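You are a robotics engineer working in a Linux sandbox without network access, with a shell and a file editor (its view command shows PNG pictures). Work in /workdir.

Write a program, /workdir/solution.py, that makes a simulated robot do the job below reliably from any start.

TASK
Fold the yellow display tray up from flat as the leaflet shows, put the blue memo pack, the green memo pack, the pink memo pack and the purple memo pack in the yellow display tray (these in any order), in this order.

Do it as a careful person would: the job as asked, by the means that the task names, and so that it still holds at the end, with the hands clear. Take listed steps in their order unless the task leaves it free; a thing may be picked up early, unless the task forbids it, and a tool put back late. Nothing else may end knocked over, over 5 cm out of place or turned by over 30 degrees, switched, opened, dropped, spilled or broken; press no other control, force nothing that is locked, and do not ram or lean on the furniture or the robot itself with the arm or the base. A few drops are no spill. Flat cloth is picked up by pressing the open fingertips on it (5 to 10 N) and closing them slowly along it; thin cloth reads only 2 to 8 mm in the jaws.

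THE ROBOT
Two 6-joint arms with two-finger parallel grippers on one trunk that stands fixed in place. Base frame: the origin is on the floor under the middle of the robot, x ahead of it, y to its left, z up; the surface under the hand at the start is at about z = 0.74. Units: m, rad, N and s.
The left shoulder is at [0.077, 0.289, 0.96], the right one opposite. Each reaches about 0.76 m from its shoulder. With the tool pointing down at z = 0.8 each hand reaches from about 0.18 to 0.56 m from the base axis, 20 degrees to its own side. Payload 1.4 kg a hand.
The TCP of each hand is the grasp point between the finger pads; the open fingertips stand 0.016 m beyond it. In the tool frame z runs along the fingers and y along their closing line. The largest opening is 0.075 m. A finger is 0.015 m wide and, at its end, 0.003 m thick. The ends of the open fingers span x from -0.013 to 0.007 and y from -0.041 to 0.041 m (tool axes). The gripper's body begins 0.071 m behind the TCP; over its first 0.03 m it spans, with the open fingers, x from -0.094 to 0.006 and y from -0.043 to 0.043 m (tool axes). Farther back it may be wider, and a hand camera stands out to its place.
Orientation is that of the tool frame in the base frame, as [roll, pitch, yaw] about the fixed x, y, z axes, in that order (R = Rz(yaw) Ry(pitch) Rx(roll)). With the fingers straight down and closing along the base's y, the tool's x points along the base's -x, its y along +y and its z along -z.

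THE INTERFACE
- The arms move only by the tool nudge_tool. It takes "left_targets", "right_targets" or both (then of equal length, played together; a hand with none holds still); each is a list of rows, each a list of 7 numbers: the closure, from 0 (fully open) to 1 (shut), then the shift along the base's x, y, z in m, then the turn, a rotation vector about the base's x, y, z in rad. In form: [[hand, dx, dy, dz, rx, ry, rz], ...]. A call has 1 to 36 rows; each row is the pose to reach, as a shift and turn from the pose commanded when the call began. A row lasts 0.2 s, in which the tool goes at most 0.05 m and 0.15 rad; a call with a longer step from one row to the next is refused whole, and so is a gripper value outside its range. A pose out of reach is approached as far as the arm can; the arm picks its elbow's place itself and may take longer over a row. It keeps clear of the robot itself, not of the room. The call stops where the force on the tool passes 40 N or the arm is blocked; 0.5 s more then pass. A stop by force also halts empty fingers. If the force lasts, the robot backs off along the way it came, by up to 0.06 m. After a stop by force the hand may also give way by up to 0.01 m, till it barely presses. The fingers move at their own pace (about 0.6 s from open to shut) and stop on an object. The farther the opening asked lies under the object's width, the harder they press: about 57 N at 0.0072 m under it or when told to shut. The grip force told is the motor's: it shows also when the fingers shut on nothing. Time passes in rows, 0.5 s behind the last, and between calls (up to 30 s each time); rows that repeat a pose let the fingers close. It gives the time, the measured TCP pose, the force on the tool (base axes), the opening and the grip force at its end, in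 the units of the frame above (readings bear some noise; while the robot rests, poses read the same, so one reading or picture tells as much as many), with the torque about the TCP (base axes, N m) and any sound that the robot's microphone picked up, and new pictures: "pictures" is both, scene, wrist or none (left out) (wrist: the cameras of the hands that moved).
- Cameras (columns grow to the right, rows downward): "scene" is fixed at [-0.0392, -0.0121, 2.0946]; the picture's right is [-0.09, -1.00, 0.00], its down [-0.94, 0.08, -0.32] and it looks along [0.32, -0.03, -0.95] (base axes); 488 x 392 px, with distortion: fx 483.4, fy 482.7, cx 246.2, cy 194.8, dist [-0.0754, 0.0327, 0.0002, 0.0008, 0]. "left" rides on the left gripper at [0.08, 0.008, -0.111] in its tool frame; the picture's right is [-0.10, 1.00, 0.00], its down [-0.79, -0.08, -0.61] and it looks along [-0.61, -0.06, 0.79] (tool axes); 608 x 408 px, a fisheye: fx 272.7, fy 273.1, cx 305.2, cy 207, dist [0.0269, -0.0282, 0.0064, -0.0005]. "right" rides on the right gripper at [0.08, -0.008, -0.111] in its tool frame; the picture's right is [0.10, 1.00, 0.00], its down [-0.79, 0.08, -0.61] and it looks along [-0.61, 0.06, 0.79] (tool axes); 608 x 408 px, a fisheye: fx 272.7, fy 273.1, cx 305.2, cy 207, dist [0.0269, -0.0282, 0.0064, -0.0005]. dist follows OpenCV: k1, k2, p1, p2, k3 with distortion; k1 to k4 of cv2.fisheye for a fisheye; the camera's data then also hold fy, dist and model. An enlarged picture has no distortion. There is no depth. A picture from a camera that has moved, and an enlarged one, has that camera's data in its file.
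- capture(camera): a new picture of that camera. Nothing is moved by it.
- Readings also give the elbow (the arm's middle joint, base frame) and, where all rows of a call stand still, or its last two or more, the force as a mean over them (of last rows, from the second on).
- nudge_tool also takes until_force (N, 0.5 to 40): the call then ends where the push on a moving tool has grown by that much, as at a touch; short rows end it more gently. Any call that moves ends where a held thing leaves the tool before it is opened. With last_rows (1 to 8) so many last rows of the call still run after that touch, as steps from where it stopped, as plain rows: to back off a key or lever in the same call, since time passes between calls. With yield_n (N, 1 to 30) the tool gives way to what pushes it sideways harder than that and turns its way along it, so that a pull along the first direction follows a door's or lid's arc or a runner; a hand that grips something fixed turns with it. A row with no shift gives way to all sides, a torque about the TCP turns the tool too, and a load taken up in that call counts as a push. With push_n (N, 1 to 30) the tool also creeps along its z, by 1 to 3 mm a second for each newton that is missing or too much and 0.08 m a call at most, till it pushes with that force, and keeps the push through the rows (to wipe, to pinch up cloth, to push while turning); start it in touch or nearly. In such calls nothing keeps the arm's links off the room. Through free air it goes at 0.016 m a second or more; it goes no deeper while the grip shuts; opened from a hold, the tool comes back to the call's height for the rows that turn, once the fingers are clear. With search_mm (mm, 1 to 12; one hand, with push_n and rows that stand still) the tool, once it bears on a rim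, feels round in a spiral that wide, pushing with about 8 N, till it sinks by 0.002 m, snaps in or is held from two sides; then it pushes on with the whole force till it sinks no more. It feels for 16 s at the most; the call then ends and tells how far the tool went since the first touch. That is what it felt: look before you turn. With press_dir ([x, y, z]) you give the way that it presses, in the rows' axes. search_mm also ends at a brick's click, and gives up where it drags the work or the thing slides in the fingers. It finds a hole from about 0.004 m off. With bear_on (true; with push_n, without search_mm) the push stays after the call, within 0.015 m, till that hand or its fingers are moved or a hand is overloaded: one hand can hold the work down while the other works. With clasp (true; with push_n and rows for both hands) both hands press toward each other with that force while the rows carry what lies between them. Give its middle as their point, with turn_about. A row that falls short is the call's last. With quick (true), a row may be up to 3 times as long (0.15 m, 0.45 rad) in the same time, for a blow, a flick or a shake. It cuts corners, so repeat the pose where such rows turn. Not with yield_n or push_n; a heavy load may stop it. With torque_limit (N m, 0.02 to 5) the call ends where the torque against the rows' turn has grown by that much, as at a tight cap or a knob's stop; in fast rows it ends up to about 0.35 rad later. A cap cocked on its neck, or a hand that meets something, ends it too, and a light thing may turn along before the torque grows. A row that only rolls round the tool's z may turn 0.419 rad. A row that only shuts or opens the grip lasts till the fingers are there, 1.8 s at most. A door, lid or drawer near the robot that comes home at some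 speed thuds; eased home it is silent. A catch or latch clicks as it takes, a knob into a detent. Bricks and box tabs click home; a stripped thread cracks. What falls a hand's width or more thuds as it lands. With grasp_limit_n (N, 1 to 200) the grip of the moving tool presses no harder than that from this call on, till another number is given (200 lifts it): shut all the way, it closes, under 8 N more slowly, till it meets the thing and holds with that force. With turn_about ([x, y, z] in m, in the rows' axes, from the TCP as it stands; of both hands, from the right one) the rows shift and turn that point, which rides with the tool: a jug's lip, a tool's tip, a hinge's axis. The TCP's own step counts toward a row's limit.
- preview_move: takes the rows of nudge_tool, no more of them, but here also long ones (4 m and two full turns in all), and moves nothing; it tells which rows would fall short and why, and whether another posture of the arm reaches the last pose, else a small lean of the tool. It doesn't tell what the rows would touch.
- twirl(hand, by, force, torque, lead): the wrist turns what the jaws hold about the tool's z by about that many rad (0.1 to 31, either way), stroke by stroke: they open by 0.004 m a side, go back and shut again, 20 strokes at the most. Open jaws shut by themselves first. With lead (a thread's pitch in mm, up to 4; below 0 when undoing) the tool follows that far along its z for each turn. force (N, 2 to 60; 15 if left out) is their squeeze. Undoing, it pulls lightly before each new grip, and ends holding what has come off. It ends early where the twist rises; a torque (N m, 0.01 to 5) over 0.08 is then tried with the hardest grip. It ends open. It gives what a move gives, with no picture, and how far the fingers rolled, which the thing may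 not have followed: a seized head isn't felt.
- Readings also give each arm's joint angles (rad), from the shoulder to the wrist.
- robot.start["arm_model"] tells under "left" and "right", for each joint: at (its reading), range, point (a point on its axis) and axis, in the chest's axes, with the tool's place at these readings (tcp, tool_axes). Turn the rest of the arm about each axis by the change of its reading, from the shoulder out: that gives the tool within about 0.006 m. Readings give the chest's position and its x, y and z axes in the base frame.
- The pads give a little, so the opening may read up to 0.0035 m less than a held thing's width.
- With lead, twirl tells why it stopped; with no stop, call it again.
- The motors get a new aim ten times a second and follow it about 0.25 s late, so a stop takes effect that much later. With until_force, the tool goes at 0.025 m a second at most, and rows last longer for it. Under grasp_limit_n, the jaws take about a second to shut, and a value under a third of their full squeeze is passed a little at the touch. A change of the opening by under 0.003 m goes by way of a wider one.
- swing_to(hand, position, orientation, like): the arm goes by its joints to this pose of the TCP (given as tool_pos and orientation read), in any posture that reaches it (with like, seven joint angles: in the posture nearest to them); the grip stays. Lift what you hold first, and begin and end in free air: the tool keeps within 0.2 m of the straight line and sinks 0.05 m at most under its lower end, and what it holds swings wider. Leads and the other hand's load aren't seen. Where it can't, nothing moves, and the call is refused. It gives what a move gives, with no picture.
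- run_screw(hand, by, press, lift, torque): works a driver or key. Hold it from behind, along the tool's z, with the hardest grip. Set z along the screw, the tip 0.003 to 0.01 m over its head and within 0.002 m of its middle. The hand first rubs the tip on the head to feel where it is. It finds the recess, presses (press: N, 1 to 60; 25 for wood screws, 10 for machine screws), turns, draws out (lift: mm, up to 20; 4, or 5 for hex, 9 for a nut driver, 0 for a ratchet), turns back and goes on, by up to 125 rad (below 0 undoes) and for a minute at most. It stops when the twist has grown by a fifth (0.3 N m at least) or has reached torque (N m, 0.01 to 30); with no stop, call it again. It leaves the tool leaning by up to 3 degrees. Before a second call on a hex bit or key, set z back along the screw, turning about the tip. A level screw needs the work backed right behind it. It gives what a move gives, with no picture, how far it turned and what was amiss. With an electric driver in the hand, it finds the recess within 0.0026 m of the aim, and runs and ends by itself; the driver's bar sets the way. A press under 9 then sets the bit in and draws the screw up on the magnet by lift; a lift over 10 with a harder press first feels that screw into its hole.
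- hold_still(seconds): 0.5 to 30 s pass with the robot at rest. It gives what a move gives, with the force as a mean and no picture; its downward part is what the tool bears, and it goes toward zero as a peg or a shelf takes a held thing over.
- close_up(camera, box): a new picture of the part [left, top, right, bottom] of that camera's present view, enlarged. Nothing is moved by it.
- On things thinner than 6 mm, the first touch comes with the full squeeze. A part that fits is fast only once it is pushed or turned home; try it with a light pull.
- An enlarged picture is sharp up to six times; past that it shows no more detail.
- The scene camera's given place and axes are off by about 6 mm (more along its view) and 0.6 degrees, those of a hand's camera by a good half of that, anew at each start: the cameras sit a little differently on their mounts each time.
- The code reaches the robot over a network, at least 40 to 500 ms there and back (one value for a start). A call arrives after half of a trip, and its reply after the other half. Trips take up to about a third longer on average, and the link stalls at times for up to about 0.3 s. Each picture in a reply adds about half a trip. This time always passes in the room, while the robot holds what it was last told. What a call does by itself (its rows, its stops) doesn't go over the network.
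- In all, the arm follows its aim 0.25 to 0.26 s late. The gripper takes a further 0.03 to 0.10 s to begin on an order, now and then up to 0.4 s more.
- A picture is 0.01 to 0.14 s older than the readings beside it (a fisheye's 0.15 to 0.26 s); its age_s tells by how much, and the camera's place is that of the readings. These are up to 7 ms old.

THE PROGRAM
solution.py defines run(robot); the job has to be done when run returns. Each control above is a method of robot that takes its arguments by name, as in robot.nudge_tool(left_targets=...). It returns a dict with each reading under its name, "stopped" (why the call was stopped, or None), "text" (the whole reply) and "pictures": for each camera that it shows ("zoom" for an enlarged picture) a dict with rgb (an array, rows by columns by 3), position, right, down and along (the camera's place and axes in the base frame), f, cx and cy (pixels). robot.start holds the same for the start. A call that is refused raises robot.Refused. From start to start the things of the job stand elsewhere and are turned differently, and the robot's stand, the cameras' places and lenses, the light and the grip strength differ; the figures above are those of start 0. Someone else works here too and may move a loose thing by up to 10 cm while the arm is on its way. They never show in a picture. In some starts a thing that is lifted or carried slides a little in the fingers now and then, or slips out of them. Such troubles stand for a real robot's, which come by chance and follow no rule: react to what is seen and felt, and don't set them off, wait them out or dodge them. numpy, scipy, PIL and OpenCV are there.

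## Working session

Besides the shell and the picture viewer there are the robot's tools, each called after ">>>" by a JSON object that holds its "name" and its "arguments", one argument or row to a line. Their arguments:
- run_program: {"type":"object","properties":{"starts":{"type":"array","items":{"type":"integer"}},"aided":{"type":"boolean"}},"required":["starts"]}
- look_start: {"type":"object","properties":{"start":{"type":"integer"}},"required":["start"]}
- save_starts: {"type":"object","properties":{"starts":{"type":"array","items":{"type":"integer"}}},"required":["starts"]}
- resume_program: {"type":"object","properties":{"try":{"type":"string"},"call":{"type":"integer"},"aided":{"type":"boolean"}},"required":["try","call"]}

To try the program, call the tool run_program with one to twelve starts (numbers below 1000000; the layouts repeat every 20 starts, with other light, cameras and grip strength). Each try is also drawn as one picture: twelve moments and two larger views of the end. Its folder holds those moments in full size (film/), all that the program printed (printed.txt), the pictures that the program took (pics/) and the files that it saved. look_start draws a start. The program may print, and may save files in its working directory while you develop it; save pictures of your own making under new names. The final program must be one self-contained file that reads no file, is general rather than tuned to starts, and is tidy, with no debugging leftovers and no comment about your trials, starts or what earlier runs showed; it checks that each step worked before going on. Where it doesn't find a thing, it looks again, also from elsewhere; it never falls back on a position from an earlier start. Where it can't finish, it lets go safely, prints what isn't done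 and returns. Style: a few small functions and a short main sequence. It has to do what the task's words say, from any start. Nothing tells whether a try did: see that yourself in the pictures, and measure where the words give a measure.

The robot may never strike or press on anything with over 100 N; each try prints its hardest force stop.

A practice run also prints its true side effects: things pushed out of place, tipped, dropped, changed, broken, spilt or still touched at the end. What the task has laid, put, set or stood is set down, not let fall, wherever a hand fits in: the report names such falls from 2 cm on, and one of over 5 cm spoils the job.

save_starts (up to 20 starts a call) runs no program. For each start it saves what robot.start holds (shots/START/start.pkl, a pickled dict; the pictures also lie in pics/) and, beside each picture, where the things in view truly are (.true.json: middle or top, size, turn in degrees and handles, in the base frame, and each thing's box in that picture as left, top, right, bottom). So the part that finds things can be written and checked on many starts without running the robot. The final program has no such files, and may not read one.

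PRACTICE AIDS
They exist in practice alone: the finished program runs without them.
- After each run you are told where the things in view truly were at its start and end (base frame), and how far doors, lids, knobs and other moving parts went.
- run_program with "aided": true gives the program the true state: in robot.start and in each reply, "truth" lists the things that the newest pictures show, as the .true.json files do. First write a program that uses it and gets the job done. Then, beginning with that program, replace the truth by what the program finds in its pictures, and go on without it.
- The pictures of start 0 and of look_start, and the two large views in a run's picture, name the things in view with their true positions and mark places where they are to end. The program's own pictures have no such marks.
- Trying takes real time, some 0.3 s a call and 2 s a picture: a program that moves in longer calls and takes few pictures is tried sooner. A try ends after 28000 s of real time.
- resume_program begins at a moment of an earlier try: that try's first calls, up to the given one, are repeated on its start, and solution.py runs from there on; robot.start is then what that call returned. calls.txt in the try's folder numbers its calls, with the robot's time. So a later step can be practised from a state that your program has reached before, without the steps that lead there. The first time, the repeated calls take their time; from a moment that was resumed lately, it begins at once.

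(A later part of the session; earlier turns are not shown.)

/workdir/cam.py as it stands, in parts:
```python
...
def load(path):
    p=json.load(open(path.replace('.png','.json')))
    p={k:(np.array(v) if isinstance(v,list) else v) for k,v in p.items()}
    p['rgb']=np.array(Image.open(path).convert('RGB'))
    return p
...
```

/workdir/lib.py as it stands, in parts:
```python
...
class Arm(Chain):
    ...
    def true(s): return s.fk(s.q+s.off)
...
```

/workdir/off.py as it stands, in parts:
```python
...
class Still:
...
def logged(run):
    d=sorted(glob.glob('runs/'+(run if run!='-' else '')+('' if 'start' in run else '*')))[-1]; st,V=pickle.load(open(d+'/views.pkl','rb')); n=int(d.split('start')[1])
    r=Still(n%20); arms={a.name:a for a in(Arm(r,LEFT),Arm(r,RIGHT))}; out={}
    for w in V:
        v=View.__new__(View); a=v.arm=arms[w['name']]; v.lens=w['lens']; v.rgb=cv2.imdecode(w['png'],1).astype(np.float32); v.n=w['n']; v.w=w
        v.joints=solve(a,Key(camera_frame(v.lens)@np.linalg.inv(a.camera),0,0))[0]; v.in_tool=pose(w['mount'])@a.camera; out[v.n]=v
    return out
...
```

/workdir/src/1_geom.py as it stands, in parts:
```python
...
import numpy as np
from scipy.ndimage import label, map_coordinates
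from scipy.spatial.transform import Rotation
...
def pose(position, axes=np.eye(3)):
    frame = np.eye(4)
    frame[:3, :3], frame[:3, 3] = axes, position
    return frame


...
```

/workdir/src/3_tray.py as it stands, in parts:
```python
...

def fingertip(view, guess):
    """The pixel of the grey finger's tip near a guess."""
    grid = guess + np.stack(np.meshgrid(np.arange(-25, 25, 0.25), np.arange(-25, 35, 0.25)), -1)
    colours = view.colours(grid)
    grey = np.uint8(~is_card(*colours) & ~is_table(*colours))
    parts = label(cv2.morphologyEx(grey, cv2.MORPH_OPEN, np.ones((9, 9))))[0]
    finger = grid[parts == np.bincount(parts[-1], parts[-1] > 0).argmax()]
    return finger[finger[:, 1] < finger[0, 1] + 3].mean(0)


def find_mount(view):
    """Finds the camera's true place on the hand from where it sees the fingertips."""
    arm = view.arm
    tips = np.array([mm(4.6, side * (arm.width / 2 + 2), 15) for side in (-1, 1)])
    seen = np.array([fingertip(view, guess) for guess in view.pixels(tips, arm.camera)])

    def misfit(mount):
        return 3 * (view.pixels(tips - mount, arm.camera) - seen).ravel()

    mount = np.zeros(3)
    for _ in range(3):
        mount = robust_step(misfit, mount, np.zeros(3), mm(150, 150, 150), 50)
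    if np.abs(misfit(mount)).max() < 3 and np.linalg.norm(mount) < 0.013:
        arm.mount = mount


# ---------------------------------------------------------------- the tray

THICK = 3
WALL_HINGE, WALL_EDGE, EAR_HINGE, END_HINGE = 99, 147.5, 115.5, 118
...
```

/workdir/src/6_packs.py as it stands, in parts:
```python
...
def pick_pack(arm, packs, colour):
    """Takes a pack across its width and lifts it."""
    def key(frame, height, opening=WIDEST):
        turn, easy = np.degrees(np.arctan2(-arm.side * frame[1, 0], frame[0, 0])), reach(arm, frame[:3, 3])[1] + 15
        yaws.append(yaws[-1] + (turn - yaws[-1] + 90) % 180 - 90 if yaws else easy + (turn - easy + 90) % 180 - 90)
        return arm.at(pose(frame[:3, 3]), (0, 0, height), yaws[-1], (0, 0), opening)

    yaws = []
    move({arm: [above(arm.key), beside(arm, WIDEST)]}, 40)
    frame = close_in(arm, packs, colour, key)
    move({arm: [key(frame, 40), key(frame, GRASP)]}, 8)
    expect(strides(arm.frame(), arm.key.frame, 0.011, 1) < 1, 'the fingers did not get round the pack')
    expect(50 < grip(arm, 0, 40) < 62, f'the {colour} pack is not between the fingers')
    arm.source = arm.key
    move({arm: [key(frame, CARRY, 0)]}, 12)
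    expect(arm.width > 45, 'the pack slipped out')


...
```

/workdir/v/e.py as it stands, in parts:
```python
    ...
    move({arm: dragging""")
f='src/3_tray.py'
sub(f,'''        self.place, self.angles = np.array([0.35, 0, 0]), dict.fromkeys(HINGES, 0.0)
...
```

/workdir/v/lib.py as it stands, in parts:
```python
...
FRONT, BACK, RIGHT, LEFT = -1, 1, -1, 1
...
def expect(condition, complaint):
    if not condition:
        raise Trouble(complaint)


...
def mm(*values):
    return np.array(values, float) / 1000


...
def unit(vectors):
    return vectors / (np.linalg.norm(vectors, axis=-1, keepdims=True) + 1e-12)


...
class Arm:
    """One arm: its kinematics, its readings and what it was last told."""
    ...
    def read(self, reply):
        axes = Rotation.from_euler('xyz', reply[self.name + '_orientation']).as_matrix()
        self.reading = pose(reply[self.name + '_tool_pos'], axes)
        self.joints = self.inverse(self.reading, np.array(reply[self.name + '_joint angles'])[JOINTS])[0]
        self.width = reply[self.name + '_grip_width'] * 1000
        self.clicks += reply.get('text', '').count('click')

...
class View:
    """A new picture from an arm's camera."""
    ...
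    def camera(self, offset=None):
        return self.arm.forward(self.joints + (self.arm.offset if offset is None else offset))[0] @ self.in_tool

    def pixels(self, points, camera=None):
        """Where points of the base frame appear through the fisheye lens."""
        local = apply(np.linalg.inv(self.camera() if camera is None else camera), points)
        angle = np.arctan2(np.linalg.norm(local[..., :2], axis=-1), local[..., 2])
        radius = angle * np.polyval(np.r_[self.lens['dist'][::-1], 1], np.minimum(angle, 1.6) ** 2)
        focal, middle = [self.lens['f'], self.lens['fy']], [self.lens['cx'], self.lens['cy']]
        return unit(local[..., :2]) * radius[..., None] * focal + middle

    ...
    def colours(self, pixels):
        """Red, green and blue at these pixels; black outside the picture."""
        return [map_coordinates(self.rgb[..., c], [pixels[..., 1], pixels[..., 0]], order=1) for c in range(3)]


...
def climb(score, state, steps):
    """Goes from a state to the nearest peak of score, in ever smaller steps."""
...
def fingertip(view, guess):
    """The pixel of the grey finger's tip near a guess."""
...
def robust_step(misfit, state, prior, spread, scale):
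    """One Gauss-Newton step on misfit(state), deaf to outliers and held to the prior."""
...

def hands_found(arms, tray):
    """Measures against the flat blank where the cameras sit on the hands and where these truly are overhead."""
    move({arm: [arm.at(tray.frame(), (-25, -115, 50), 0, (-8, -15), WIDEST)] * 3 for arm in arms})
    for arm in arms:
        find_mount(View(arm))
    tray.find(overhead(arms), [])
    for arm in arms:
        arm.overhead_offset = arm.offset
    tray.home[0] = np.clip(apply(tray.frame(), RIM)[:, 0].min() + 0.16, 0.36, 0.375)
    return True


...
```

```bash
cd /workdir && cat > tm.py <<'E'
exec(open('off.py').read())
import os
P=[]
if os.path.exists('v/mounts.pkl'): P=pickle.load(open('v/mounts.pkl','rb'))
else:
    seenst=set()
    for d in sorted(glob.glob('runs/0[4-7]*'))[::-1]:
        n=int(d.split('start')[1])
        if n in seenst or not os.path.exists(d+'/views.pkl'): continue
        st,V=pickle.load(open(d+'/views.pkl','rb'))
        W=[w for w in V if w['who'][-1]=='hands_found']
        if W: seenst.add(n); P+=[(n,st,w) for w in W[:2]]
    pickle.dump(P,open('v/mounts.pkl','wb'))
print(len(P))
T=[]
for n,st,w in P:
    r=Still(n%20); a=Arm(r,LEFT if w['name']=='left' else RIGHT)
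    v=View.__new__(View); v.arm=a; v.lens=w['lens']; v.rgb=cv2.imdecode(w['png'],1).astype(np.float32)
    a.width=w['reply'].get(a.name+'_grip_width',0.0748)*1e3
    tips = np.array([mm(4.6, side * (a.width / 2 + 2), 15) for side in (-1, 1)])
    g=v.pixels(tips, a.camera)
    seen = np.array([fingertip(v, guess) for guess in g])
    def misfit(mount): return 3 * (v.pixels(tips - mount, a.camera) - seen).ravel()
    mount=np.zeros(3)
    for _ in range(3): mount = robust_step(misfit, mount, np.zeros(3), mm(150, 150, 150), 50)
    bad=np.abs(misfit(mount)).max()>=3 or np.linalg.norm(mount)>=.013
    print(n,a.name[0],round(a.width,1),(seen-g).ravel(),mount*1e3,misfit(mount),'BAD' if bad else '')
    if bad:
        for s in seen:
            x,y=s.round().astype(int); im=cv2.resize(np.uint8(v.rgb[y-20:y+20,x-20:x+20]),None,fx=4,fy=4,interpolation=cv2.INTER_CUBIC); cv2.circle(im,tuple(((s-[x-20,y-20]+.5)*4).astype(int)),2,(255,0,0),-1); cv2.putText(im,f'{n}{a.name[0]}',(2,14),0,.5,(255,255,255)); T.append(im)
T=T[:48]; T+=[T[0]*0]*(-len(T)%8)
from PIL import Image
Image.fromarray(np.vstack([np.hstack(T[i:i+8]) for i in range(0,len(T),8)])).save('v/a.png')
E
timeout 400 python3 tm.py | sed 's/  */ /g' | head -100
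```

```text
54
219 r 74.8 [ 2.4 -2.2 0.8 -0.9] [-0. -0.9 -1.8] [-0.2 2. 0.3 -2. ] 
219 l 74.8 [-4.7 5.3 -4.6 2.6] [1.3 2.8 1.5] [-0.3 -3.9 0.3 3.8] BAD
217 r 74.8 [-2.8 4.5 2.2 4.5] [-0.6 0.2 5.7] [ 0.2 -0.5 -0.3 0.5] 
217 l 74.8 [ 1.1 -1.9 0.9 -5.9] [-1.8 -0.7 -1.1] [-0.6 -5.8 0.3 5.7] BAD
216 r 74.8 [1. 0.3 1.2 0.6] [-0. -0.6 0.4] [-0. 0.3 0. -0.3] 
216 l 74.8 [-5.9 1.8 -5.9 1.6] [0.3 3.4 0.8] [ 0. -0.1 0. 0.1] 
214 r 74.8 [-5.6 -0.5 -5.8 -1.7] [ 0.1 3.3 -0.7] [ 0.1 -1.4 -0.1 1.5] 
214 l 74.8 [-5. -8.2 -6.7 -7.4] [-3. 3. -3.8] [ 0.1 1.7 0. -1.6] 
213 r 74.8 [5.1 7.6 1.6 3.5] [ 4.5 -2.4 -1.6] [ 0.2 -5.6 -0.4 5.7] BAD
213 l 74.8 [-0.3 -0.2 3. -4. ] [-2.7 -1. 2.5] [-0.4 -5.3 0.2 5.2] BAD
206 r 74.8 [0.1 1.3 6. 1.8] [-2.6 -1.5 5.7] [ 0.2 -0.1 -0.3 0.1] 
206 l 74.8 [ 1.6 1.8 -5.6 2.3] [ 4.9 1.6 -5.9] [-0.3 -0.1 0.4 0.1] 
205 r 74.8 [-2.2 3.1 -3.2 -1.9] [ 1.2 1.5 -1.1] [ 0.4 -7.2 -0.6 7.4] BAD
205 l 74.8 [-2.1 -3.4 3.1 -3.7] [-4.2 -0.7 3.3] [ 0.2 0.4 -0.2 -0.3] 
202 r 74.8 [ 9.3 -4.6 9.3 -1.7] [-2.3 -5.1 -0.4] [-0.3 3.5 0.3 -3.5] BAD
202 l 74.8 [-7.6 -2.5 -4.4 -3.4] [-3.5 3.1 2.1] [ 0.1 -0.4 -0.1 0.5] 
119 r 74.8 [-2.1 1. -1.2 1.3] [0.2 0.9 1.1] [ 0. 0.4 0. -0.4] 
119 l 74.8 [-7.6 1.3 -4.8 1.6] [-1.2 3.4 3. ] [ 0.3 1. -0.1 -1. ] 
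116 r 74.8 [-7.1 1.6 -2.7 -1.2] [-1.8 2.9 3.6] [ 0.5 -4.3 -0.6 4.4] BAD
116 l 74.8 [ 6.8 -3.9 9.2 -6.7] [-3.3 -4.8 0.6] [-0.4 -4.2 0.1 4.2] BAD
112 r 74.8 [-7. 3.1 -5.8 3.8] [1.3 3.5 2.1] [-0. 1.4 0.1 -1.4] 
112 l 74.8 [-1.4 1.5 1.5 0.1] [-1.2 -0.1 2.8] [-0.1 -1.8 -0. 1.8] 
110 r 74.8 [-6.9 3.1 -5.8 3.1] [1.2 3.5 1.9] [ 0.1 0.3 0. -0.3] 
110 l 74.8 [ 4. 3.7 -2.7 4.4] [ 5.8 0.2 -4.9] [-0.3 -0.1 0.3 0. ] 
105 r 74.8 [-1.2 4.3 -2. 4.6] [2.5 0.7 0.7] [-0.1 0.7 0.1 -0.8] 
105 l 74.8 [ 3.9 -0.7 0.6 1.6] [ 2.3 -1.1 -3. ] [ 0.1 3. -0. -2.9] 
101 r 74.8 [-8.5 -1.4 -2.3 -1.6] [-3.6 3.3 4.7] [ 0.3 -0.9 -0.3 0.9] 
101 l 74.8 [3.7 0.8 1.4 0.1] [ 1.6 -1.3 -1.9] [-0.3 -1.5 0.2 1.5] 
34 r 74.8 [-1.8 -1.7 -0.4 3. ] [-0.6 0.6 1.7] [-0.4 6.8 0.6 -7. ] BAD
34 l 74.8 [-4.2 -1.2 -9.7 -1.4] [ 2. 4.3 -5.2] [-0.3 -0.5 0.3 0.5] 
32 r 74.8 [-5.6 2.4 0.7 3. ] [-2. 1.6 6.2] [ 0.2 0.5 -0.2 -0.5] 
32 l 74.8 [ 1.5 -7.2 3.3 -8.2] [-4.3 -1.8 -0.7] [-0.1 -1. -0. 1.1] 
31 r 74.8 [-4. 5. 0.4 4.5] [-0.1 1. 5.2] [ 0.3 -1. -0.3 1. ] 
31 l 74.8 [-7.2 -6.3 1.3 -6.7] [-7.3 0.9 5.3] [ 0.4 1. -0.3 -0.9] 
30 r 74.8 [-2.9 2.1 0. 2.9] [-0.4 0.8 3.3] [ 0.1 1. -0. -1.1] 
30 l 74.8 [7.2 4.3 7. 5.2] [ 2.7 -3.8 1.1] [ 0. 0.7 -0.1 -0.7] 
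28 r 74.8 [-3.4 3.5 0.7 3.8] [-0.5 0.8 4.7] [ 0.2 0.2 -0.1 -0.2] 
28 l 74.8 [-9.6 11.2 -1.6 -0.9] [-2.8 2.9 9.1] [ -1.2 -17.3 0.7 16.5] BAD
25 r 74.8 [-9.2 1.6 -2.7 1.6] [-2.3 3.5 5.9] [ 0.3 -0.3 -0.2 0.3] 
25 l 74.8 [4.2 0.3 1.6 0.1] [ 1.7 -1.5 -2.4] [-0.2 -0.9 0.2 0.8] 
23 r 74.8 [1. 1.5 5.7 1.8] [-1.9 -1.7 4.6] [ 0.2 -0.3 -0.2 0.3] 
23 l 74.8 [-4.2 -7.2 1.3 -7.1] [-6.1 0.3 2.6] [ 0.3 1.2 -0.3 -1.1] 
20 r 74.8 [-0.6 1.6 -0.8 2.6] [1. 0.3 0.5] [-0.1 1.6 0.2 -1.6] 
20 l 74.8 [-4.3 -2. -0.2 -2.7] [-3.4 1. 2.9] [ 0.1 -0.4 -0.1 0.4] 
33 r 74.8 [ 0.9 -7.4 3.7 -3.5] [-4.2 -0.9 1.1] [-0.2 5.1 0.4 -5.2] BAD
33 l 74.8 [-2.2 3.6 -7.7 3.1] [ 4.2 3.3 -3.7] [-0.3 -1.2 0.4 1.2] 
27 r 74.8 [ 1.1 -0.5 -5.7 -0.7] [ 3.8 1.1 -6.7] [-0.4 0.7 0.4 -0.7] 
27 l 74.8 [ 3.6 -8.2 2.7 -11.6] [-4. -2.2 -3.5] [-0.6 -5. 0.3 5. ] BAD
26 r 74.8 [-5.5 1.8 -2.6 -1.3] [-1. 2.4 2.3] [ 0.4 -4.7 -0.6 4.8] BAD
26 l 74.8 [ 1.5 2.3 1.6 -0.4] [ 0.3 -0.8 0.6] [-0.4 -4.1 0.2 4. ] BAD
22 r 74.8 [-5.7 8.8 1.8 8.4] [0. 1. 8.8] [ 0.4 -1.2 -0.4 1.1] 
22 l 74.8 [-0.1 1.5 3.8 -2.1] [-2.2 -1.2 3.5] [-0.4 -5.2 0.1 5. ] BAD
21 r 74.8 [1.1 1.8 1.4 3.6] [ 0.9 -0.8 1.3] [-0.2 2.6 0.2 -2.8] 
21 l 74.8 [ 0.8 2.6 -3. 1.4] [ 2.8 0.9 -2.6] [-0.4 -2.3 0.3 2.2] 
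```

View /workdir/v/a.png

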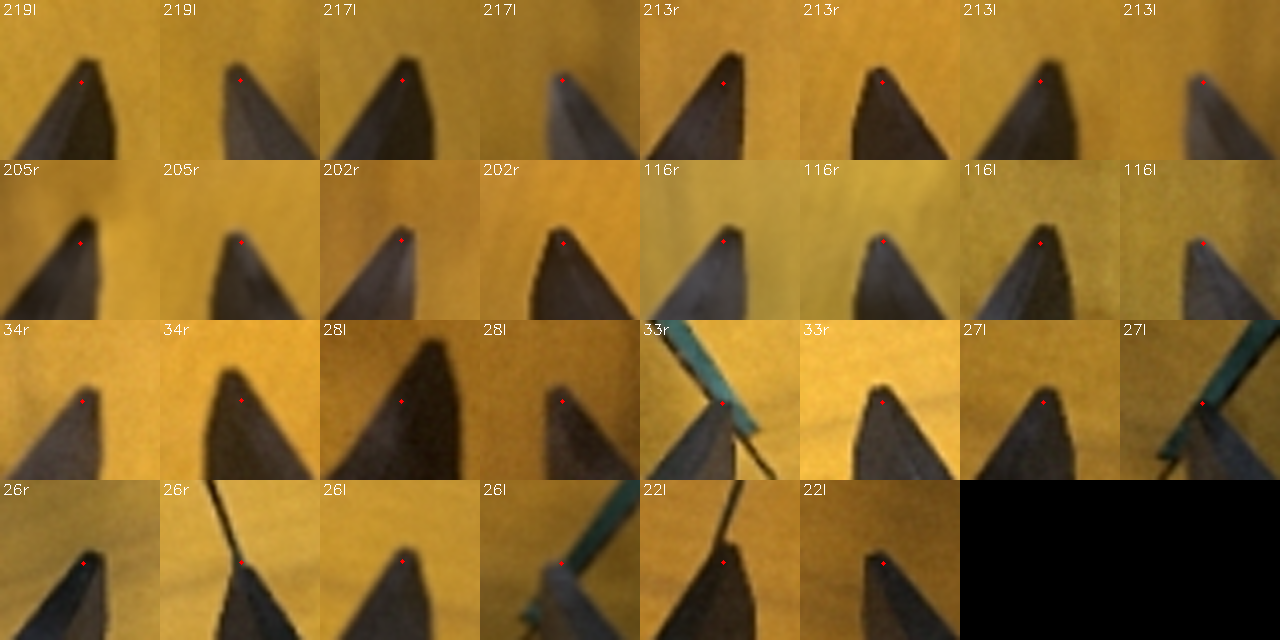

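```bash
cd /workdir && cat > tm2.py <<'E'
exec(open('off.py').read())
from scipy.optimize import minimize
from PIL import Image
P=pickle.load(open('v/mounts.pkl','rb')); V=[]
print([ (np.round(Arm(Still(n),LEFT).camera[:3,3]*1e3,2),Arm(Still(n),LEFT).camera[:3,0].round(3).tolist()) for n in range(4)])
print(P[0][2]['reply'].keys())
for n,st,w in P:
    r=Still(n%20); a=Arm(r,LEFT if w['name']=='left' else RIGHT)
    v=View.__new__(View); v.arm=a; v.lens=w['lens']; v.rgb=cv2.imdecode(w['png'],1).astype(np.float32); v.n=n
    V.append(v)
E
timeout 400 python3 tm2.py; ls shots shots/0/pics; ls runs/073_start206/pics | head -5; cat runs/073_start206/pics/$(ls runs/073_start206/pics | grep json | head -1) | head -50 | tr -d ' \n'; head -8 runs/073_start206/calls.txt | cut -c1-300
```

```text
[(array([  80.6,    7.2, -109.6]), [-0.099, 0.995, -0.0]), (array([  79.5,    8.5, -108.6]), [-0.097, 0.995, 0.001]), (array([  80.5,    7.1, -110.2]), [-0.098, 0.995, 0.0]), (array([  80.2,    7.1, -110. ]), [-0.099, 0.995, -0.0])]
dict_keys(['stopped', 'text', 'taken', 'truth'])
shots:
0
1
10
11
12
13
14
15
16
17
18
19
2
20
21
22
23
24
25
26
27
28
29
3
30
31
32
33
34
35
36
37
38
39
4
40
41
42
43
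44
45
46
47
48
49
5
50
51
52
53
54
55
56
57
58
59
6
7
8
9

shots/0/pics:
000_left.json
000_left.png
000_left.true.json
000_right.json
000_right.png
000_right.true.json
000_scene.json
000_scene.png
000_scene.true.json
000_left.json
000_left.png
000_right.json
000_right.png
000_scene.json
{"position":[0.195,0.0437,1.0559],"right":[0.1124,0.9937,-0.0029],"down":[0.7687,-0.0851,0.6339],"along":[0.6296,-0.0734,-0.7735],"f":272.7,"cx":305.2,"cy":207.0,"fy":273.1,"dist":[0.0269,-0.0282,0.0064,-0.0005],"model":"fisheye","age_s":0.184}1 5.6 s nudge_tool
2 5.9 s capture
3 6.3 s capture
4 12.6 s nudge_tool
5 12.9 s capture
6 13.4 s capture
7 19.1 s nudge_tool
8 19.4 s capture
```

```bash
cd /workdir && cat > tm0.py <<'E'
exec(open('off.py').read())
from PIL import Image
import types
def mviews():
    P=pickle.load(open('v/mounts.pkl','rb')); V=[]
    for n,st,w in P:
        d=[d for d in sorted(glob.glob(f'runs/0[4-7]*_start{n}'))[::-1] if os.path.exists(d+'/views.pkl') and 'hands_found' in open(d+'/log.txt').read()][0]
        st=dict(st,pictures={c:json.load(open(f'{d}/pics/000_{c}.json')) for c in('left','right')})
        a=Arm(types.SimpleNamespace(start=st),LEFT if w['name']=='left' else RIGHT)
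        line=[l for l in open(d+'/log.txt') if 'hands_found:' in l and 'GAP' not in l and 'LIMIT' not in l][0]
        a.width=float(re.search(a.name[0].upper()+r'\[.*? w([\d.]+)',line)[1])
        v=View.__new__(View); v.arm=a; v.lens=w['lens']; v.rgb=cv2.imdecode(w['png'],1).astype(np.float32); v.n=n
        V.append(v)
    return V
def old(v):
    a=v.arm; tips = np.array([mm(4.6, side * (a.width / 2 + 2), 15) for side in (-1, 1)])
    seen = np.array([fingertip(v, guess) for guess in v.pixels(tips, a.camera)])
    def misfit(mount): return 3 * (v.pixels(tips - mount, a.camera) - seen).ravel()
    mount=np.zeros(3)
    for _ in range(3): mount = robust_step(misfit, mount, np.zeros(3), mm(150, 150, 150), 50)
    return mount,np.abs(misfit(mount)).max(),seen
E
cat > tm2.py <<'E'
exec(open('tm0.py').read())
V=mviews(); O=[old(v) for v in V]; pickle.dump(O,open('v/oldm.pkl','wb'))
G=[(v,o) for v,o in zip(V,O) if o[1]<2]
print(len(G),np.mean([o[0] for v,o in G],0)*1e3,np.std([o[0] for v,o in G],0)*1e3,[v.arm.width for v in V])
print([(v.n,v.arm.name[0],o[0]*1e3,round(o[1],1)) for v,o in zip(V,O) if v.n==206])
T=[]
for name in('left','right'):
  for i in(0,1):
    A=[]
    for v,o in G:
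        if v.arm.name==name:
            g=o[2][i]+np.stack(np.meshgrid(np.arange(-40,40,.25),np.arange(-15,65,.25)),-1); r,gr,b=v.colours(g); y=r-b; A.append(y/np.percentile(y,75))
    im=np.uint8(np.clip(np.median(A,0)*200,0,255)); im[60,::8]=255; im[::8,160]=255; T.append(im)
Image.fromarray(np.hstack(T)).save('v/a.png')
E
timeout 400 python3 tm2.py
```

```text
34 [-0.1  0.9  1.3] [3.6 2.  4.1] [75.1, 75.1, 75.0, 75.0, 74.7, 75.0, 74.8, 74.8, 75.0, 75.0, 74.8, 74.5, 75.1, 74.5, 75.0, 74.9, 74.9, 74.9, 74.8, 75.1, 75.1, 75.1, 75.0, 75.0, 75.0, 75.0, 75.0, 75.0, 74.9, 74.9, 75.1, 74.8, 75.1, 74.5, 74.6, 75.0, 75.2, 75.2, 74.9, 74.9, 75.0, 75.0, 74.6, 74.9, 74.9, 74.6, 74.8, 75.0, 74.9, 74.9, 75.0, 75.0, 74.6, 74.9]
[(206, 'r', array([-2.4, -2. ,  6.2]), np.float64(0.5)), (206, 'l', array([ 9.1,  2.2, -9.8]), np.float64(0.6))]
```

View /workdir/v/a.png

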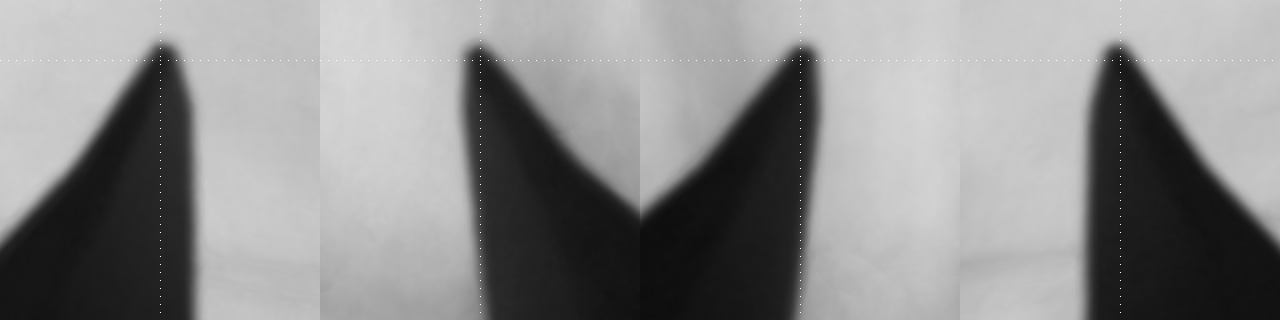

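```bash
cd /workdir && cat > tm3.py <<'E'
exec(open('tm0.py').read())
from scipy.optimize import minimize
import time
V=mviews(); O=pickle.load(open('v/oldm.pkl','rb'))
def edge_score(v,F):
    arm=v.arm
    edge=np.linspace(F[:-1],F[1:],9,axis=1)[:,1:-1]
    edges=np.array([(edge+mm(0,arm.width/2,0))*[1,side,1] for side in(-1,1)])
    def score(mount,gap=1.5):
        px=v.pixels(edges-mount,arm.camera)
        out=unit(px[:,:,-1:]-px[:,:,:1])[...,::-1]*np.array([[1,-1],[-1,1]])[:,None,None]
        r,_,b=v.colours(np.array([px+gap*out,px-gap*out]))
        y=np.sqrt(np.abs(r-b)+20)
        return (y[0]-y[1]).mean()
    return score
def outline(p): return mm((4.6,p[0],-8),(4.6,p[1],p[2]),(4.6,p[3],p[2]),(p[4],p[5],15),(-22,p[6],-10))
G=[(v,o[0]) for v,o in zip(V,O) if o[1]<2]
p=np.array([10,3,16.5,0,-8,0,0.])
M=[m for v,m in G]
for it in range(3):
    for gap in((4,1.5) if it==0 else (1.5,)):
        p=climb(lambda p:np.mean([edge_score(v,outline(p))(m,gap) for (v,_),m in zip(G,M)]),p,[1,1,1,1,2,1,1])
    M=np.array([climb(edge_score(v,outline(p)),m,mm(1,1,1)) for (v,_),m in zip(G,M)])
    D=M-[m for v,m in G]; print(p,np.median(D,0)*1e3,D.std(0)*1e3,M.mean(0)*1e3,np.mean([edge_score(v,outline(p))(m) for (v,_),m in zip(G,M)]))
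    M-=np.median(D,0)
T=[]
for v,m in G[:4]:
    a=v.arm; im=cv2.resize(np.uint8(v.rgb),None,fx=4,fy=4,interpolation=cv2.INTER_CUBIC); m=climb(edge_score(v,outline(p)),m,mm(1,1,1))
    for s in(-1,1):
        q=v.pixels((outline(p)+mm(0,a.width/2,0))*[1,s,1]-m,a.camera); cv2.polylines(im,[np.int32((q+.5)*4)],False,(255,0,0)); x,y=np.int32(q[1]*4); T.append(im[y-40:y+240,x-160:x+160])
Image.fromarray(np.vstack([np.hstack(T[:4]),np.hstack(T[4:])])).save('v/a.png')
E
timeout 500 python3 tm3.py
```

```text
[ 8.2  3.3 18.4  1.4 -3.2 -0.4 -0.8] [ 0.   0.  -0.1] [0.4 0.2 0.6] [-0.1  0.9  1.2] 4.029828
[ 8.2  3.3 18.6  1.3 -3.2 -0.4 -0.8] [ 0.  0. -0.] [0.4 0.2 0.7] [-0.1  0.9  1.3] 4.0295434
[ 8.2  3.3 18.6  1.3 -3.2 -0.4 -0.8] [0. 0. 0.] [0.4 0.2 0.7] [-0.1  0.9  1.3] 4.0297494
```

View /workdir/v/a.png

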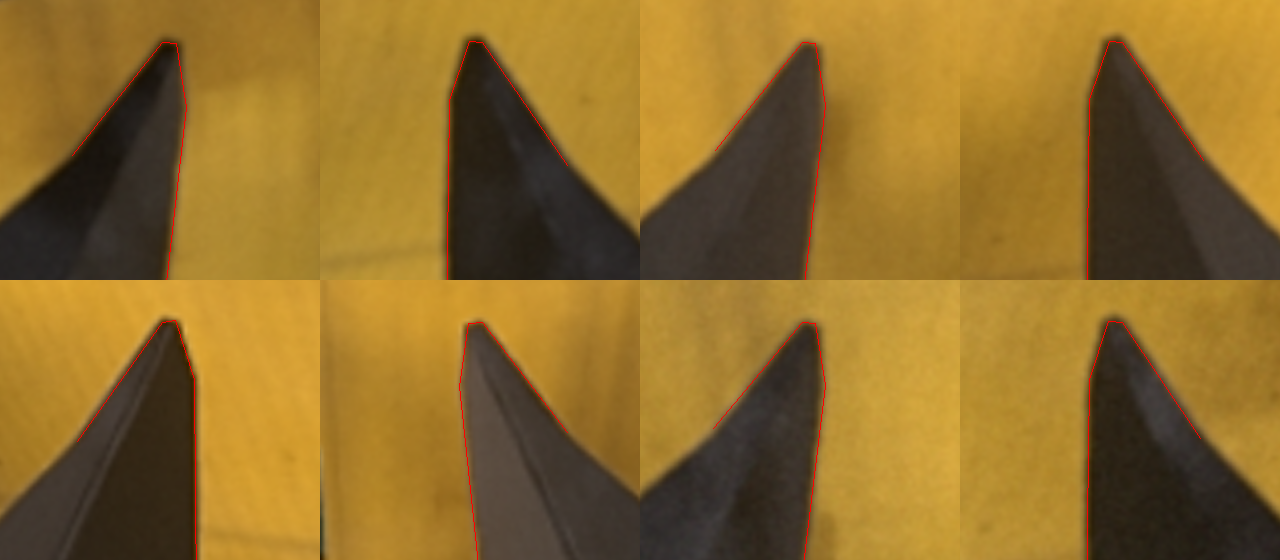

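```bash
cd /workdir && cp -r src old/src073 && python3 - <<'E'
s=open('src/3_tray.py').read()
a=s.index('def fingertip(view'); b=s.index('# ---------------------------------------------------------------- the tray')
open('v/oldtip.py','w').write(s[a:s.index('def find_mount')])
new='''def find_mount(view):
    """Finds the camera's true place on the hand from where the grey fingers stand out against the card."""
    def contrast(mount):
        pixels = view.pixels(edges - mount, arm.camera)
        outward = gap * unit(pixels[:, :, -1:] - pixels[:, :, :1])[..., ::-1] * (1, -1)
        red, _, blue = view.colours(np.array([pixels + outward, pixels - outward]))
        outside, inside = np.sqrt(np.abs(red - blue) + 20)
        return np.mean(outside - inside)

    arm, mount = view.arm, np.zeros(3)
    edge = np.linspace(FINGER_OUTLINE[:-1], FINGER_OUTLINE[1:], 9, axis=1)[:, 1:-1] + mm(0, arm.width / 2, 0)
    edges = np.array([edge * (1, -1, 1), edge[:, ::-1]])
    for gap in (12, 6, 3, 1.5):
        mount = climb(contrast, mount, mm(2, 2, 2))
    expect(contrast(mount) > 1.5, 'the fingers do not show against it')
    arm.mount = mount


'''
s=s[:a]+new+s[b:]
s=s.replace('''pictures

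class View''','''pictures

FINGER_OUTLINE = mm((4.6, 8.2, -8), (4.6, 3.3, 18.6), (4.6, 1.3, 18.6), (-3.2, -0.4, 15), (-22, -0.8, -10))


class View''')
open('src/3_tray.py','w').write(s)
E
grep -n "label(\|robust_step" src/*.py
cat > tm4.py <<'E'
exec(open('tm0.py').read())
import time
V=mviews(); O=pickle.load(open('v/oldm.pkl','rb')); T=[]
_c=climb
def climb(f,s,st):
    r=_c(f,s,st); ST['sc']=f(r); ST['f']=f; return r
from scipy.optimize import minimize
for v,o in zip(V,O):
    t=time.time(); find_mount(v); a=v.arm; m=a.mount; t=time.time()-t
    best=minimize(lambda x:-ST['f'](x/1e3),m*1e3,method='Nelder-Mead',options=dict(initial_simplex=m*1e3+np.vstack([np.zeros(3),np.eye(3)]))).x
    print(v.n,a.name[0],m*1e3,(m-o[0])*1e3,best-m*1e3,round(o[1],1),round(ST['sc'],1),round(t,2))
    if o[1]>4.5 or np.linalg.norm(m-o[0])>.003:
        im=cv2.resize(np.uint8(v.rgb),None,fx=2,fy=2,interpolation=cv2.INTER_CUBIC)
        for s in(-1,1):
            q=v.pixels((FINGER_OUTLINE+mm(0,a.width/2,0))*[1,s,1]-m,a.camera); cv2.polylines(im,[np.int32((q+.5)*2)],False,(255,0,0)); x,y=np.int32(q[1]*2); T.append(im[y-20:y+120,x-70:x+70])
T+=[T[0]*0]*(-len(T)%8)
Image.fromarray(np.vstack([np.hstack(T[i:i+8]) for i in range(0,len(T),8)])).save('v/a.png')
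E
timeout 500 python3 tm4.py | sed 's/  */ /g'
```

```text
src/3_tray.py:201:def robust_step(misfit, state, prior, spread, scale):
src/3_tray.py:297:            state = robust_step(misfit, state, prior, spread, reach / 6)
219 r [-0.8 -1.6 -2.9] [ 0.2 0. -1. ] [-0.1 -0. 0.1] 2.2 4.3 0.03
219 l [2. 0.6 0. ] [ 0.1 -0.3 -1.3] [ 0. 0. -0.] 3.8 3.7 0.04
217 r [-1. 0.9 5.4] [-0.2 0.5 -0.3] [ 0.1 -0.1 -0.2] 0.5 3.8 0.03
217 l [-2.4 -0.9 -1.4] [ 0.1 -0.3 0. ] [-0.1 -0. 0. ] 5.1 3.6 0.03
216 r [ 1.9 -0.1 0.5] [ 0.3 -0. -0.1] [ 0. -0.1 -0.1] 0.6 3.6 0.04
216 l [-0.1 4.4 0.8] [-0.1 -0. 0.2] [ 0. -0. 0.] 0.3 4.5 0.04
214 r [ 0.6 3.1 -0.9] [ 0.5 -0.3 -0.1] [-0. 0. 0.] 1.4 3.9 0.03
214 l [-2.1 2.8 -3. ] [ 0.7 -0.1 0.7] [-0.2 -0.1 0.4] 2.0 3.2 0.05
213 r [ 4.7 -1.5 -3.6] [-0.3 -0.3 -2. ] [-0. -0. 0.1] 5.9 4.2 0.04
213 l [-2.6 -1.2 0.6] [ 1. -0.4 -1.5] [-0. -0. 0.1] 5.5 3.5 0.03
206 r [-2.9 -2. 6.6] [-0.4 0. 0.4] [ 0. 0. -0.1] 0.5 4.3 0.03
206 l [ 9.4 2.3 -10.9] [ 0.2 0. -1.1] [ 0.1 0. -0.1] 0.6 4.0 0.03
205 r [ 1.2 1.9 -1.4] [-0.2 -0.1 -0.4] [ 0.1 -0. -0.2] 7.6 4.0 0.04
205 l [-3.4 -0.6 4.6] [0.6 0. 0.5] [-0. 0. 0.] 0.5 3.5 0.03
202 r [-3.9 -4. -0.4] [-0.1 0.3 0.5] [ 0.1 0. -0.1] 3.5 4.0 0.03
202 l [-4. 1. 1.4] [-0.1 -0.1 0. ] [-0. -0. 0.] 0.7 4.6 0.04
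119 r [-1.5 1.4 1.1] [-0.2 0.1 -0.1] [ 0.1 -0.1 -0.2] 0.6 3.7 0.03
119 l [-1.5 1.5 2.9] [-0. -0.1 -0.4] [-0. 0. 0.] 1.3 3.5 0.03
116 r [-0.7 2.6 3.5] [ 0.7 -0.5 0.4] [ 0.1 -0. -0.2] 4.7 4.4 0.04
116 l [-2.4 -4.9 0. ] [ 0.7 -0. -0.3] [ 0.2 0. -0.2] 4.3 3.9 0.04
112 r [1.5 2.8 1.8] [ 0.5 -0.1 -0.1] [ 0.1 -0. -0.2] 1.4 4.6 0.05
112 l [ 0.4 -1.4 2.7] [ 0.5 -0.3 0.6] [ 0.1 -0. -0.1] 1.4 3.7 0.04
110 r [1.6 2.9 3.4] [-0.9 0.2 1.7] [ 0. -0. 0.] 0.1 4.4 0.04
110 l [ 7. 1.1 -5.6] [-0.3 -0.3 0.5] [ 0.1 0. -0.3] 0.6 3.4 0.05
105 r [2.2 0.1 1.9] [-1.3 0.1 1.2] [ 0.1 0. -0.2] 0.5 4.5 0.05
105 l [ 3.6 0.4 -4.1] [ 0.1 0.1 -0.8] [ 0. -0. -0.] 2.9 4.0 0.05
101 r [-2.4 3.4 4.4] [-0.1 0.1 -0.3] [-0. -0. -0.1] 1.1 4.5 0.04
101 l [ 0.4 -1. -1.3] [-0.1 -0.3 -0.6] [-0.1 -0.1 0.1] 1.3 4.0 0.04
34 r [ 0. 0.5 -1.2] [ 0.6 0.5 -2.8] [ 0. -0. -0.] 7.7 4.2 0.03
34 l [ 1.5 4.4 -4.1] [-0.7 -0.2 1.1] [ 0. -0. 0.] 0.3 4.1 0.04
32 r [-2.8 0.2 6.2] [-0. 0.1 0.7] [ 0.2 -0.1 -0.2] 0.8 4.2 0.03
32 l [-3.1 -2.6 -1.7] [-0. -0.2 -0.6] [-0. 0. 0.1] 1.0 3.6 0.03
31 r [0.9 0.8 4.1] [ 0.2 0.1 -0.2] [0. 0. 0.] 0.2 5.1 0.03
31 l [-7.6 1.6 6.1] [-0. -0.2 0.3] [-0.1 -0. 0.1] 1.2 3.7 0.04
30 r [-0.8 0.6 4.2] [-0. 0.4 0.5] [-0. -0. -0.1] 1.0 4.1 0.03
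30 l [ 2.9 -3.8 2.1] [-0.6 0.2 0.8] [ 0.1 -0. -0.1] 0.3 4.1 0.05
28 r [-0.5 0.8 3.3] [ 0.6 0.3 -0.6] [ 0.1 -0.1 -0.1] 0.9 4.1 0.04
28 l [-1. 0.5 -0.2] [ 1.8 -1.9 -8.5] [ 0.1 0. -0.2] 17.0 3.2 0.04
25 r [-2.5 4.1 6.9] [-0.1 0. 0.7] [-0. -0. 0.] 0.6 3.8 0.03
25 l [ 1.2 -1.8 -1.4] [ 0. -0.6 0.9] [-0. 0. -0.] 1.0 3.6 0.04
23 r [-1.6 -1.1 4.2] [-0.4 0.1 0. ] [-0.1 0.1 0.2] 0.2 4.1 0.04
23 l [-8.6 0. 0. ] [ 0.3 0.1 -0.8] [0. 0. 0.] 1.1 2.9 0.04
20 r [ 1.4 -0.4 -1. ] [ 0.8 -0.3 -1.3] [-0.1 0.1 0.1] 1.2 4.4 0.04
20 l [-2.2 0.5 3.3] [ 0.5 -0.1 -0.1] [ 0.1 0. -0.2] 0.9 4.2 0.04
33 r [-3.6 -0.8 2.5] [ 0.2 -0. 0.6] [ 0. 0. -0.] 4.1 4.1 0.05
33 l [ 3.8 4.2 -3.2] [-0.2 0.2 -0. ] [ 0.1 -0. -0.1] 1.8 3.8 0.04
27 r [ 5.1 2.5 -7.8] [-0.7 0.3 0.8] [ 0.1 0. -0.1] 0.6 4.8 0.04
27 l [-5.1 -1.6 -3.6] [ 0.4 0.2 -0.5] [ 0. -0.1 0.1] 2.5 3.3 0.04
26 r [-1.4 1.2 4.4] [ 0.6 -0.9 2. ] [ 0.1 0.1 -0.1] 5.4 4.6 0.04
26 l [ 2.6 -1.5 0.6] [ 1.4 0.3 -0.1] [ 0.1 0. -0.1] 4.6 3.7 0.03
22 r [-0.6 1.5 9.3] [-0.1 -0.4 1. ] [-0. 0. -0.] 1.5 3.7 0.04
22 l [-2.4 -2. 2.5] [ 0.3 -0.1 -0.6] [ 0. -0.1 -0.1] 4.8 3.8 0.04
21 r [ 0.6 -1.1 2.8] [-0.4 0.1 0.9] [ 0.1 -0.1 -0.2] 2.3 4.8 0.03
21 l [1.7 1. 0.1] [ 0.6 -0.2 1.4] [ 0. -0. -0.] 2.1 4.6 0.04
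```

View /workdir/v/a.png

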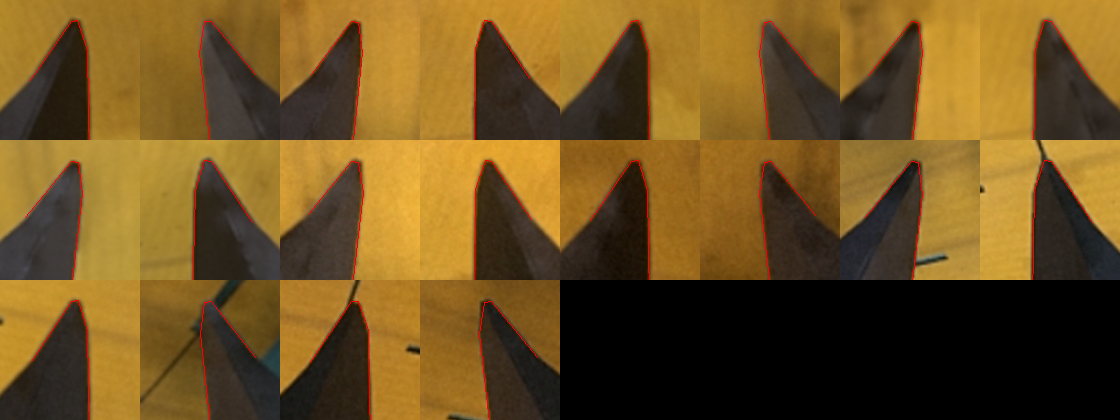

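```bash
cd /workdir && sed -i 's/from scipy.ndimage import label, map_coordinates/from scipy.ndimage import map_coordinates/' src/1_geom.py && sed -i 's/strides(arm.frame(), arm.key.frame, 0.011, 1) < 1/strides(arm.frame(), arm.key.frame, 0.014, 1) < 1/' src/6_packs.py && cat > tm5.py <<'E'
exec(open('tm0.py').read())
V=mviews(); rng=np.random.default_rng(0); bad=n=0
for v in V:
    a=v.arm; find_mount(v); true=pose(a.mount)@a.camera
    for k in range(20):
        d=true[:3,:3]@(rng.normal(size=3)*mm(4.5,4.5,10)); a.camera=pose(-d)@true; n+=1
        try: find_mount(v); e=np.linalg.norm(a.mount-d)*1e3
        except Trouble: e=-1
        if e>1 or e<0: bad+=1; print(v.n,a.name,(true[:3,:3].T@d*1e3).round(),round(e,1))
print(bad,n)
E
timeout 500 python3 tm5.py | tail -30; grep "lock_flap\|click" runs/073_start216/log.txt | sed 's/fw=.* rO/rO/; s/bw=.* lO/lO/' | cut -c1-170; grep -n "def lock_flap" -A40 src/5_fold.py
```

```text
116 left [ -0.  -3. -25.] 27.3
116 left [ -6.  -4. -16.] 26.6
112 right [-13.  -0.  15.] 49.1
112 left [-6.  0. 20.] 44.2
110 right [-9.  5. 17.] 46.2
105 right [  5.  -1. -26.] 38.6
105 right [  5.  -3. -23.] 38.8
34 right [ -1.   2. -31.] 30.2
32 left [ -9.   2. -24.] -1
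31 right [ 7. -1. 18.] 42.9
31 left [-9.  2. 19.] -1
28 right [ 8. -1. 19.] 45.9
25 right [-9. -5. 19.] 39.6
25 left [ -5.   1. -27.] 31.2
20 left [-6. -1. 19.] -1
20 left [-9. -1. 15.] -1
20 left [ -2.  -4. -23.] 29.0
33 left [ -2.  -2. -25.] 29.0
33 left [ -4.   2. -30.] 29.0
27 right [-8.  8. 14.] -1
27 left [  6.  -1. -17.] 37.4
26 right [ -8.  -5. -17.] 20.9
26 left [-8.  2. 14.] 25.6
22 right [ -4.   0. -19.] 24.3
22 right [ 7.  1. 21.] 40.9
22 right [-13.   5. -22.] 23.9
22 left [10.  3. 16.] -1
22 left [ -6.   4. -22.] 29.1
21 right [-9.  4. 23.] 37.2
40 1080
192 lock_flap:781 L[3 111 8] e[3 -3 -1] F[4 -3 -3] w8.5 T[370 -11 -1] z1 t0 rO=42 lO=90 lT=70 lI=110
  !! 193 nudge_tool ['heard: click, click', 'stopped in row 15 (left hand): the held thing left the tool; the commanded pose is now the measured one']
193 lock_flap:785 L[2 110 4] e[2 -1 -4] F[0 0 1] w8.7 T[370 -12 -1] rO=42 lO=90 lT=80 lI=101
194 lock_flap:786 L[2 109 71] e[2 -2 5] F[1 -0 -2] w5.1 T[369 -12 -1] z1 t0 rO=42 lO=90 lT=80 lI=99
195 lock_flap:788 L[1 108 51] e[1 -2 11] F[-1 1 6] w5.1 T[369 -12 -1] z1 t0 rO=42 lO=90 lT=80 lI=99
196 lock_flap:790 L[2 109 48] e[2 -1 -2] F[-1 -0 24] w5.1 T[369 -12 -1] z1 t0 rO=42 lO=90 lT=80 lI=99
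197 lock_flap:788 L[1 108 51] e[1 -3 11] F[1 -1 7] w5.1 T[369 -12 -1] rO=42 lO=90 lT=80 lI=99
198 lock_flap:790 L[2 110 48] e[2 -1 -2] F[-0 -1 22] w4.8 T[369 -12 -1] z1 t0 rO=42 lO=90 lT=80 lI=99
199 lock_flap:788 L[2 107 51] e[2 -1 11] F[1 1 5] w5.1 T[369 -12 -1] rO=42 lO=90 lT=80 lI=99
200 lock_flap:790 L[2 107 48] e[2 -0 -2] F[-1 2 22] w5.1 T[369 -12 -1] z1 t0 rO=42 lO=90 lT=80 lI=99
217 lock_flap:781 R[3 -113 6] e[3 1 -3] F[5 4 -6] w8.5 T[371 -1 -2] z1 t0 rO=90 rT=70 rI=110 lO=90 lT=80 lI=99
218 lock_flap:785 R[2 -113 5] e[2 1 -3] F[4 3 2] w9.4 T[370 -1 -2] rO=90 rT=78 rI=102 lO=90 lT=80 lI=99
219 lock_flap:786 R[0 -113 67] e[0 0 1] F[-0 0 -2] w5.3 T[370 -1 -2] rO=90 rT=78 rI=101 lO=90 lT=80 lI=99
220 lock_flap:788 R[-0 -112 52] e[-0 1 12] F[0 0 10] w5.3 T[370 -1 -2] rO=90 rT=79 rI=100 lO=90 lT=80 lI=99
  !! 221 nudge_tool ['heard: click, click']
221 lock_flap:790 R[0 -113 50] e[0 -1 0] F[-4 -2 28] w5.3 T[370 -1 -2] z1 t0 rO=90 rT=80 rI=98 lO=90 lT=80 lI=99
222 lock_flap:788 R[1 -112 52] e[1 2 12] F[1 1 9] w5.3 T[371 -1 -2] rO=90 rT=80 rI=98 lO=90 lT=80 lI=99
223 lock_flap:790 R[1 -114 51] e[1 1 1] F[-2 2 26] w5.3 T[370 0 -2] rO=90 rT=80 rI=98 lO=90 lT=80 lI=99
224 lock_flap:788 R[0 -108 53] e[0 2 13] F[3 -0 10] w5.3 T[371 0 -2] rO=90 rT=80 rI=98 lO=90 lT=80 lI=99
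225 lock_flap:790 R[1 -110 51] e[1 0 1] F[-0 -2 28] w5.3 T[371 0 -2] rO=90 rT=80 rI=98 lO=90 lT=80 lI=99
222:def lock_flap(arm, tray):
223-    """Squeezes the rolled flap, rocks it in a loose grip till its tabs drop in their slots, and presses them home."""
224-    def key(inward, z, opening, press=0, lean=0):
225-        return at_end(arm, tray, inward, z, opening, (0, -press), lean)
226-
227-    work(arm, [key(12, 10, 29, 5)] * 4 + [key(4, 9, 0, -2)] * 4, 5, 200)
228-    expect(5 < arm.width < 12, 'the inner wall did not close')
229-    tray.angles.update({(part, arm.side): 90 for part in FLAP})
230-    middle = END_HINGE - abs(tips(arm, tray)[1])
231-    work(arm, [key(middle, 8, 0, 4, lean) for lean in (0, 0, 0, 0, -2, -4, -6, -6, -4, -2, 0)], 5, 1)
232-    work(arm, [key(middle, 12, 18), key(middle, 20, 36), key(middle, 66, 36), key(middle, 66, 6)], 8, 200)
233-    for count, inward in enumerate(middle + np.array([1, -1, 3, -4, 7]), 1):
234-        move({arm: [above(arm.key, 78), key(inward, 62, 6), key(inward, 40, 6)]}, 6)
235-        if tips(arm, tray)[2] > 44.5:
236-            move({arm: [key(inward, 50, 6, 35)] * 4}, 6)
237-        if arm.clicks and count >= 3:
238-            break
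239-    expect(arm.clicks, 'the tabs did not click')
240-    tray.locked.add(arm.side)
241-
242-
```

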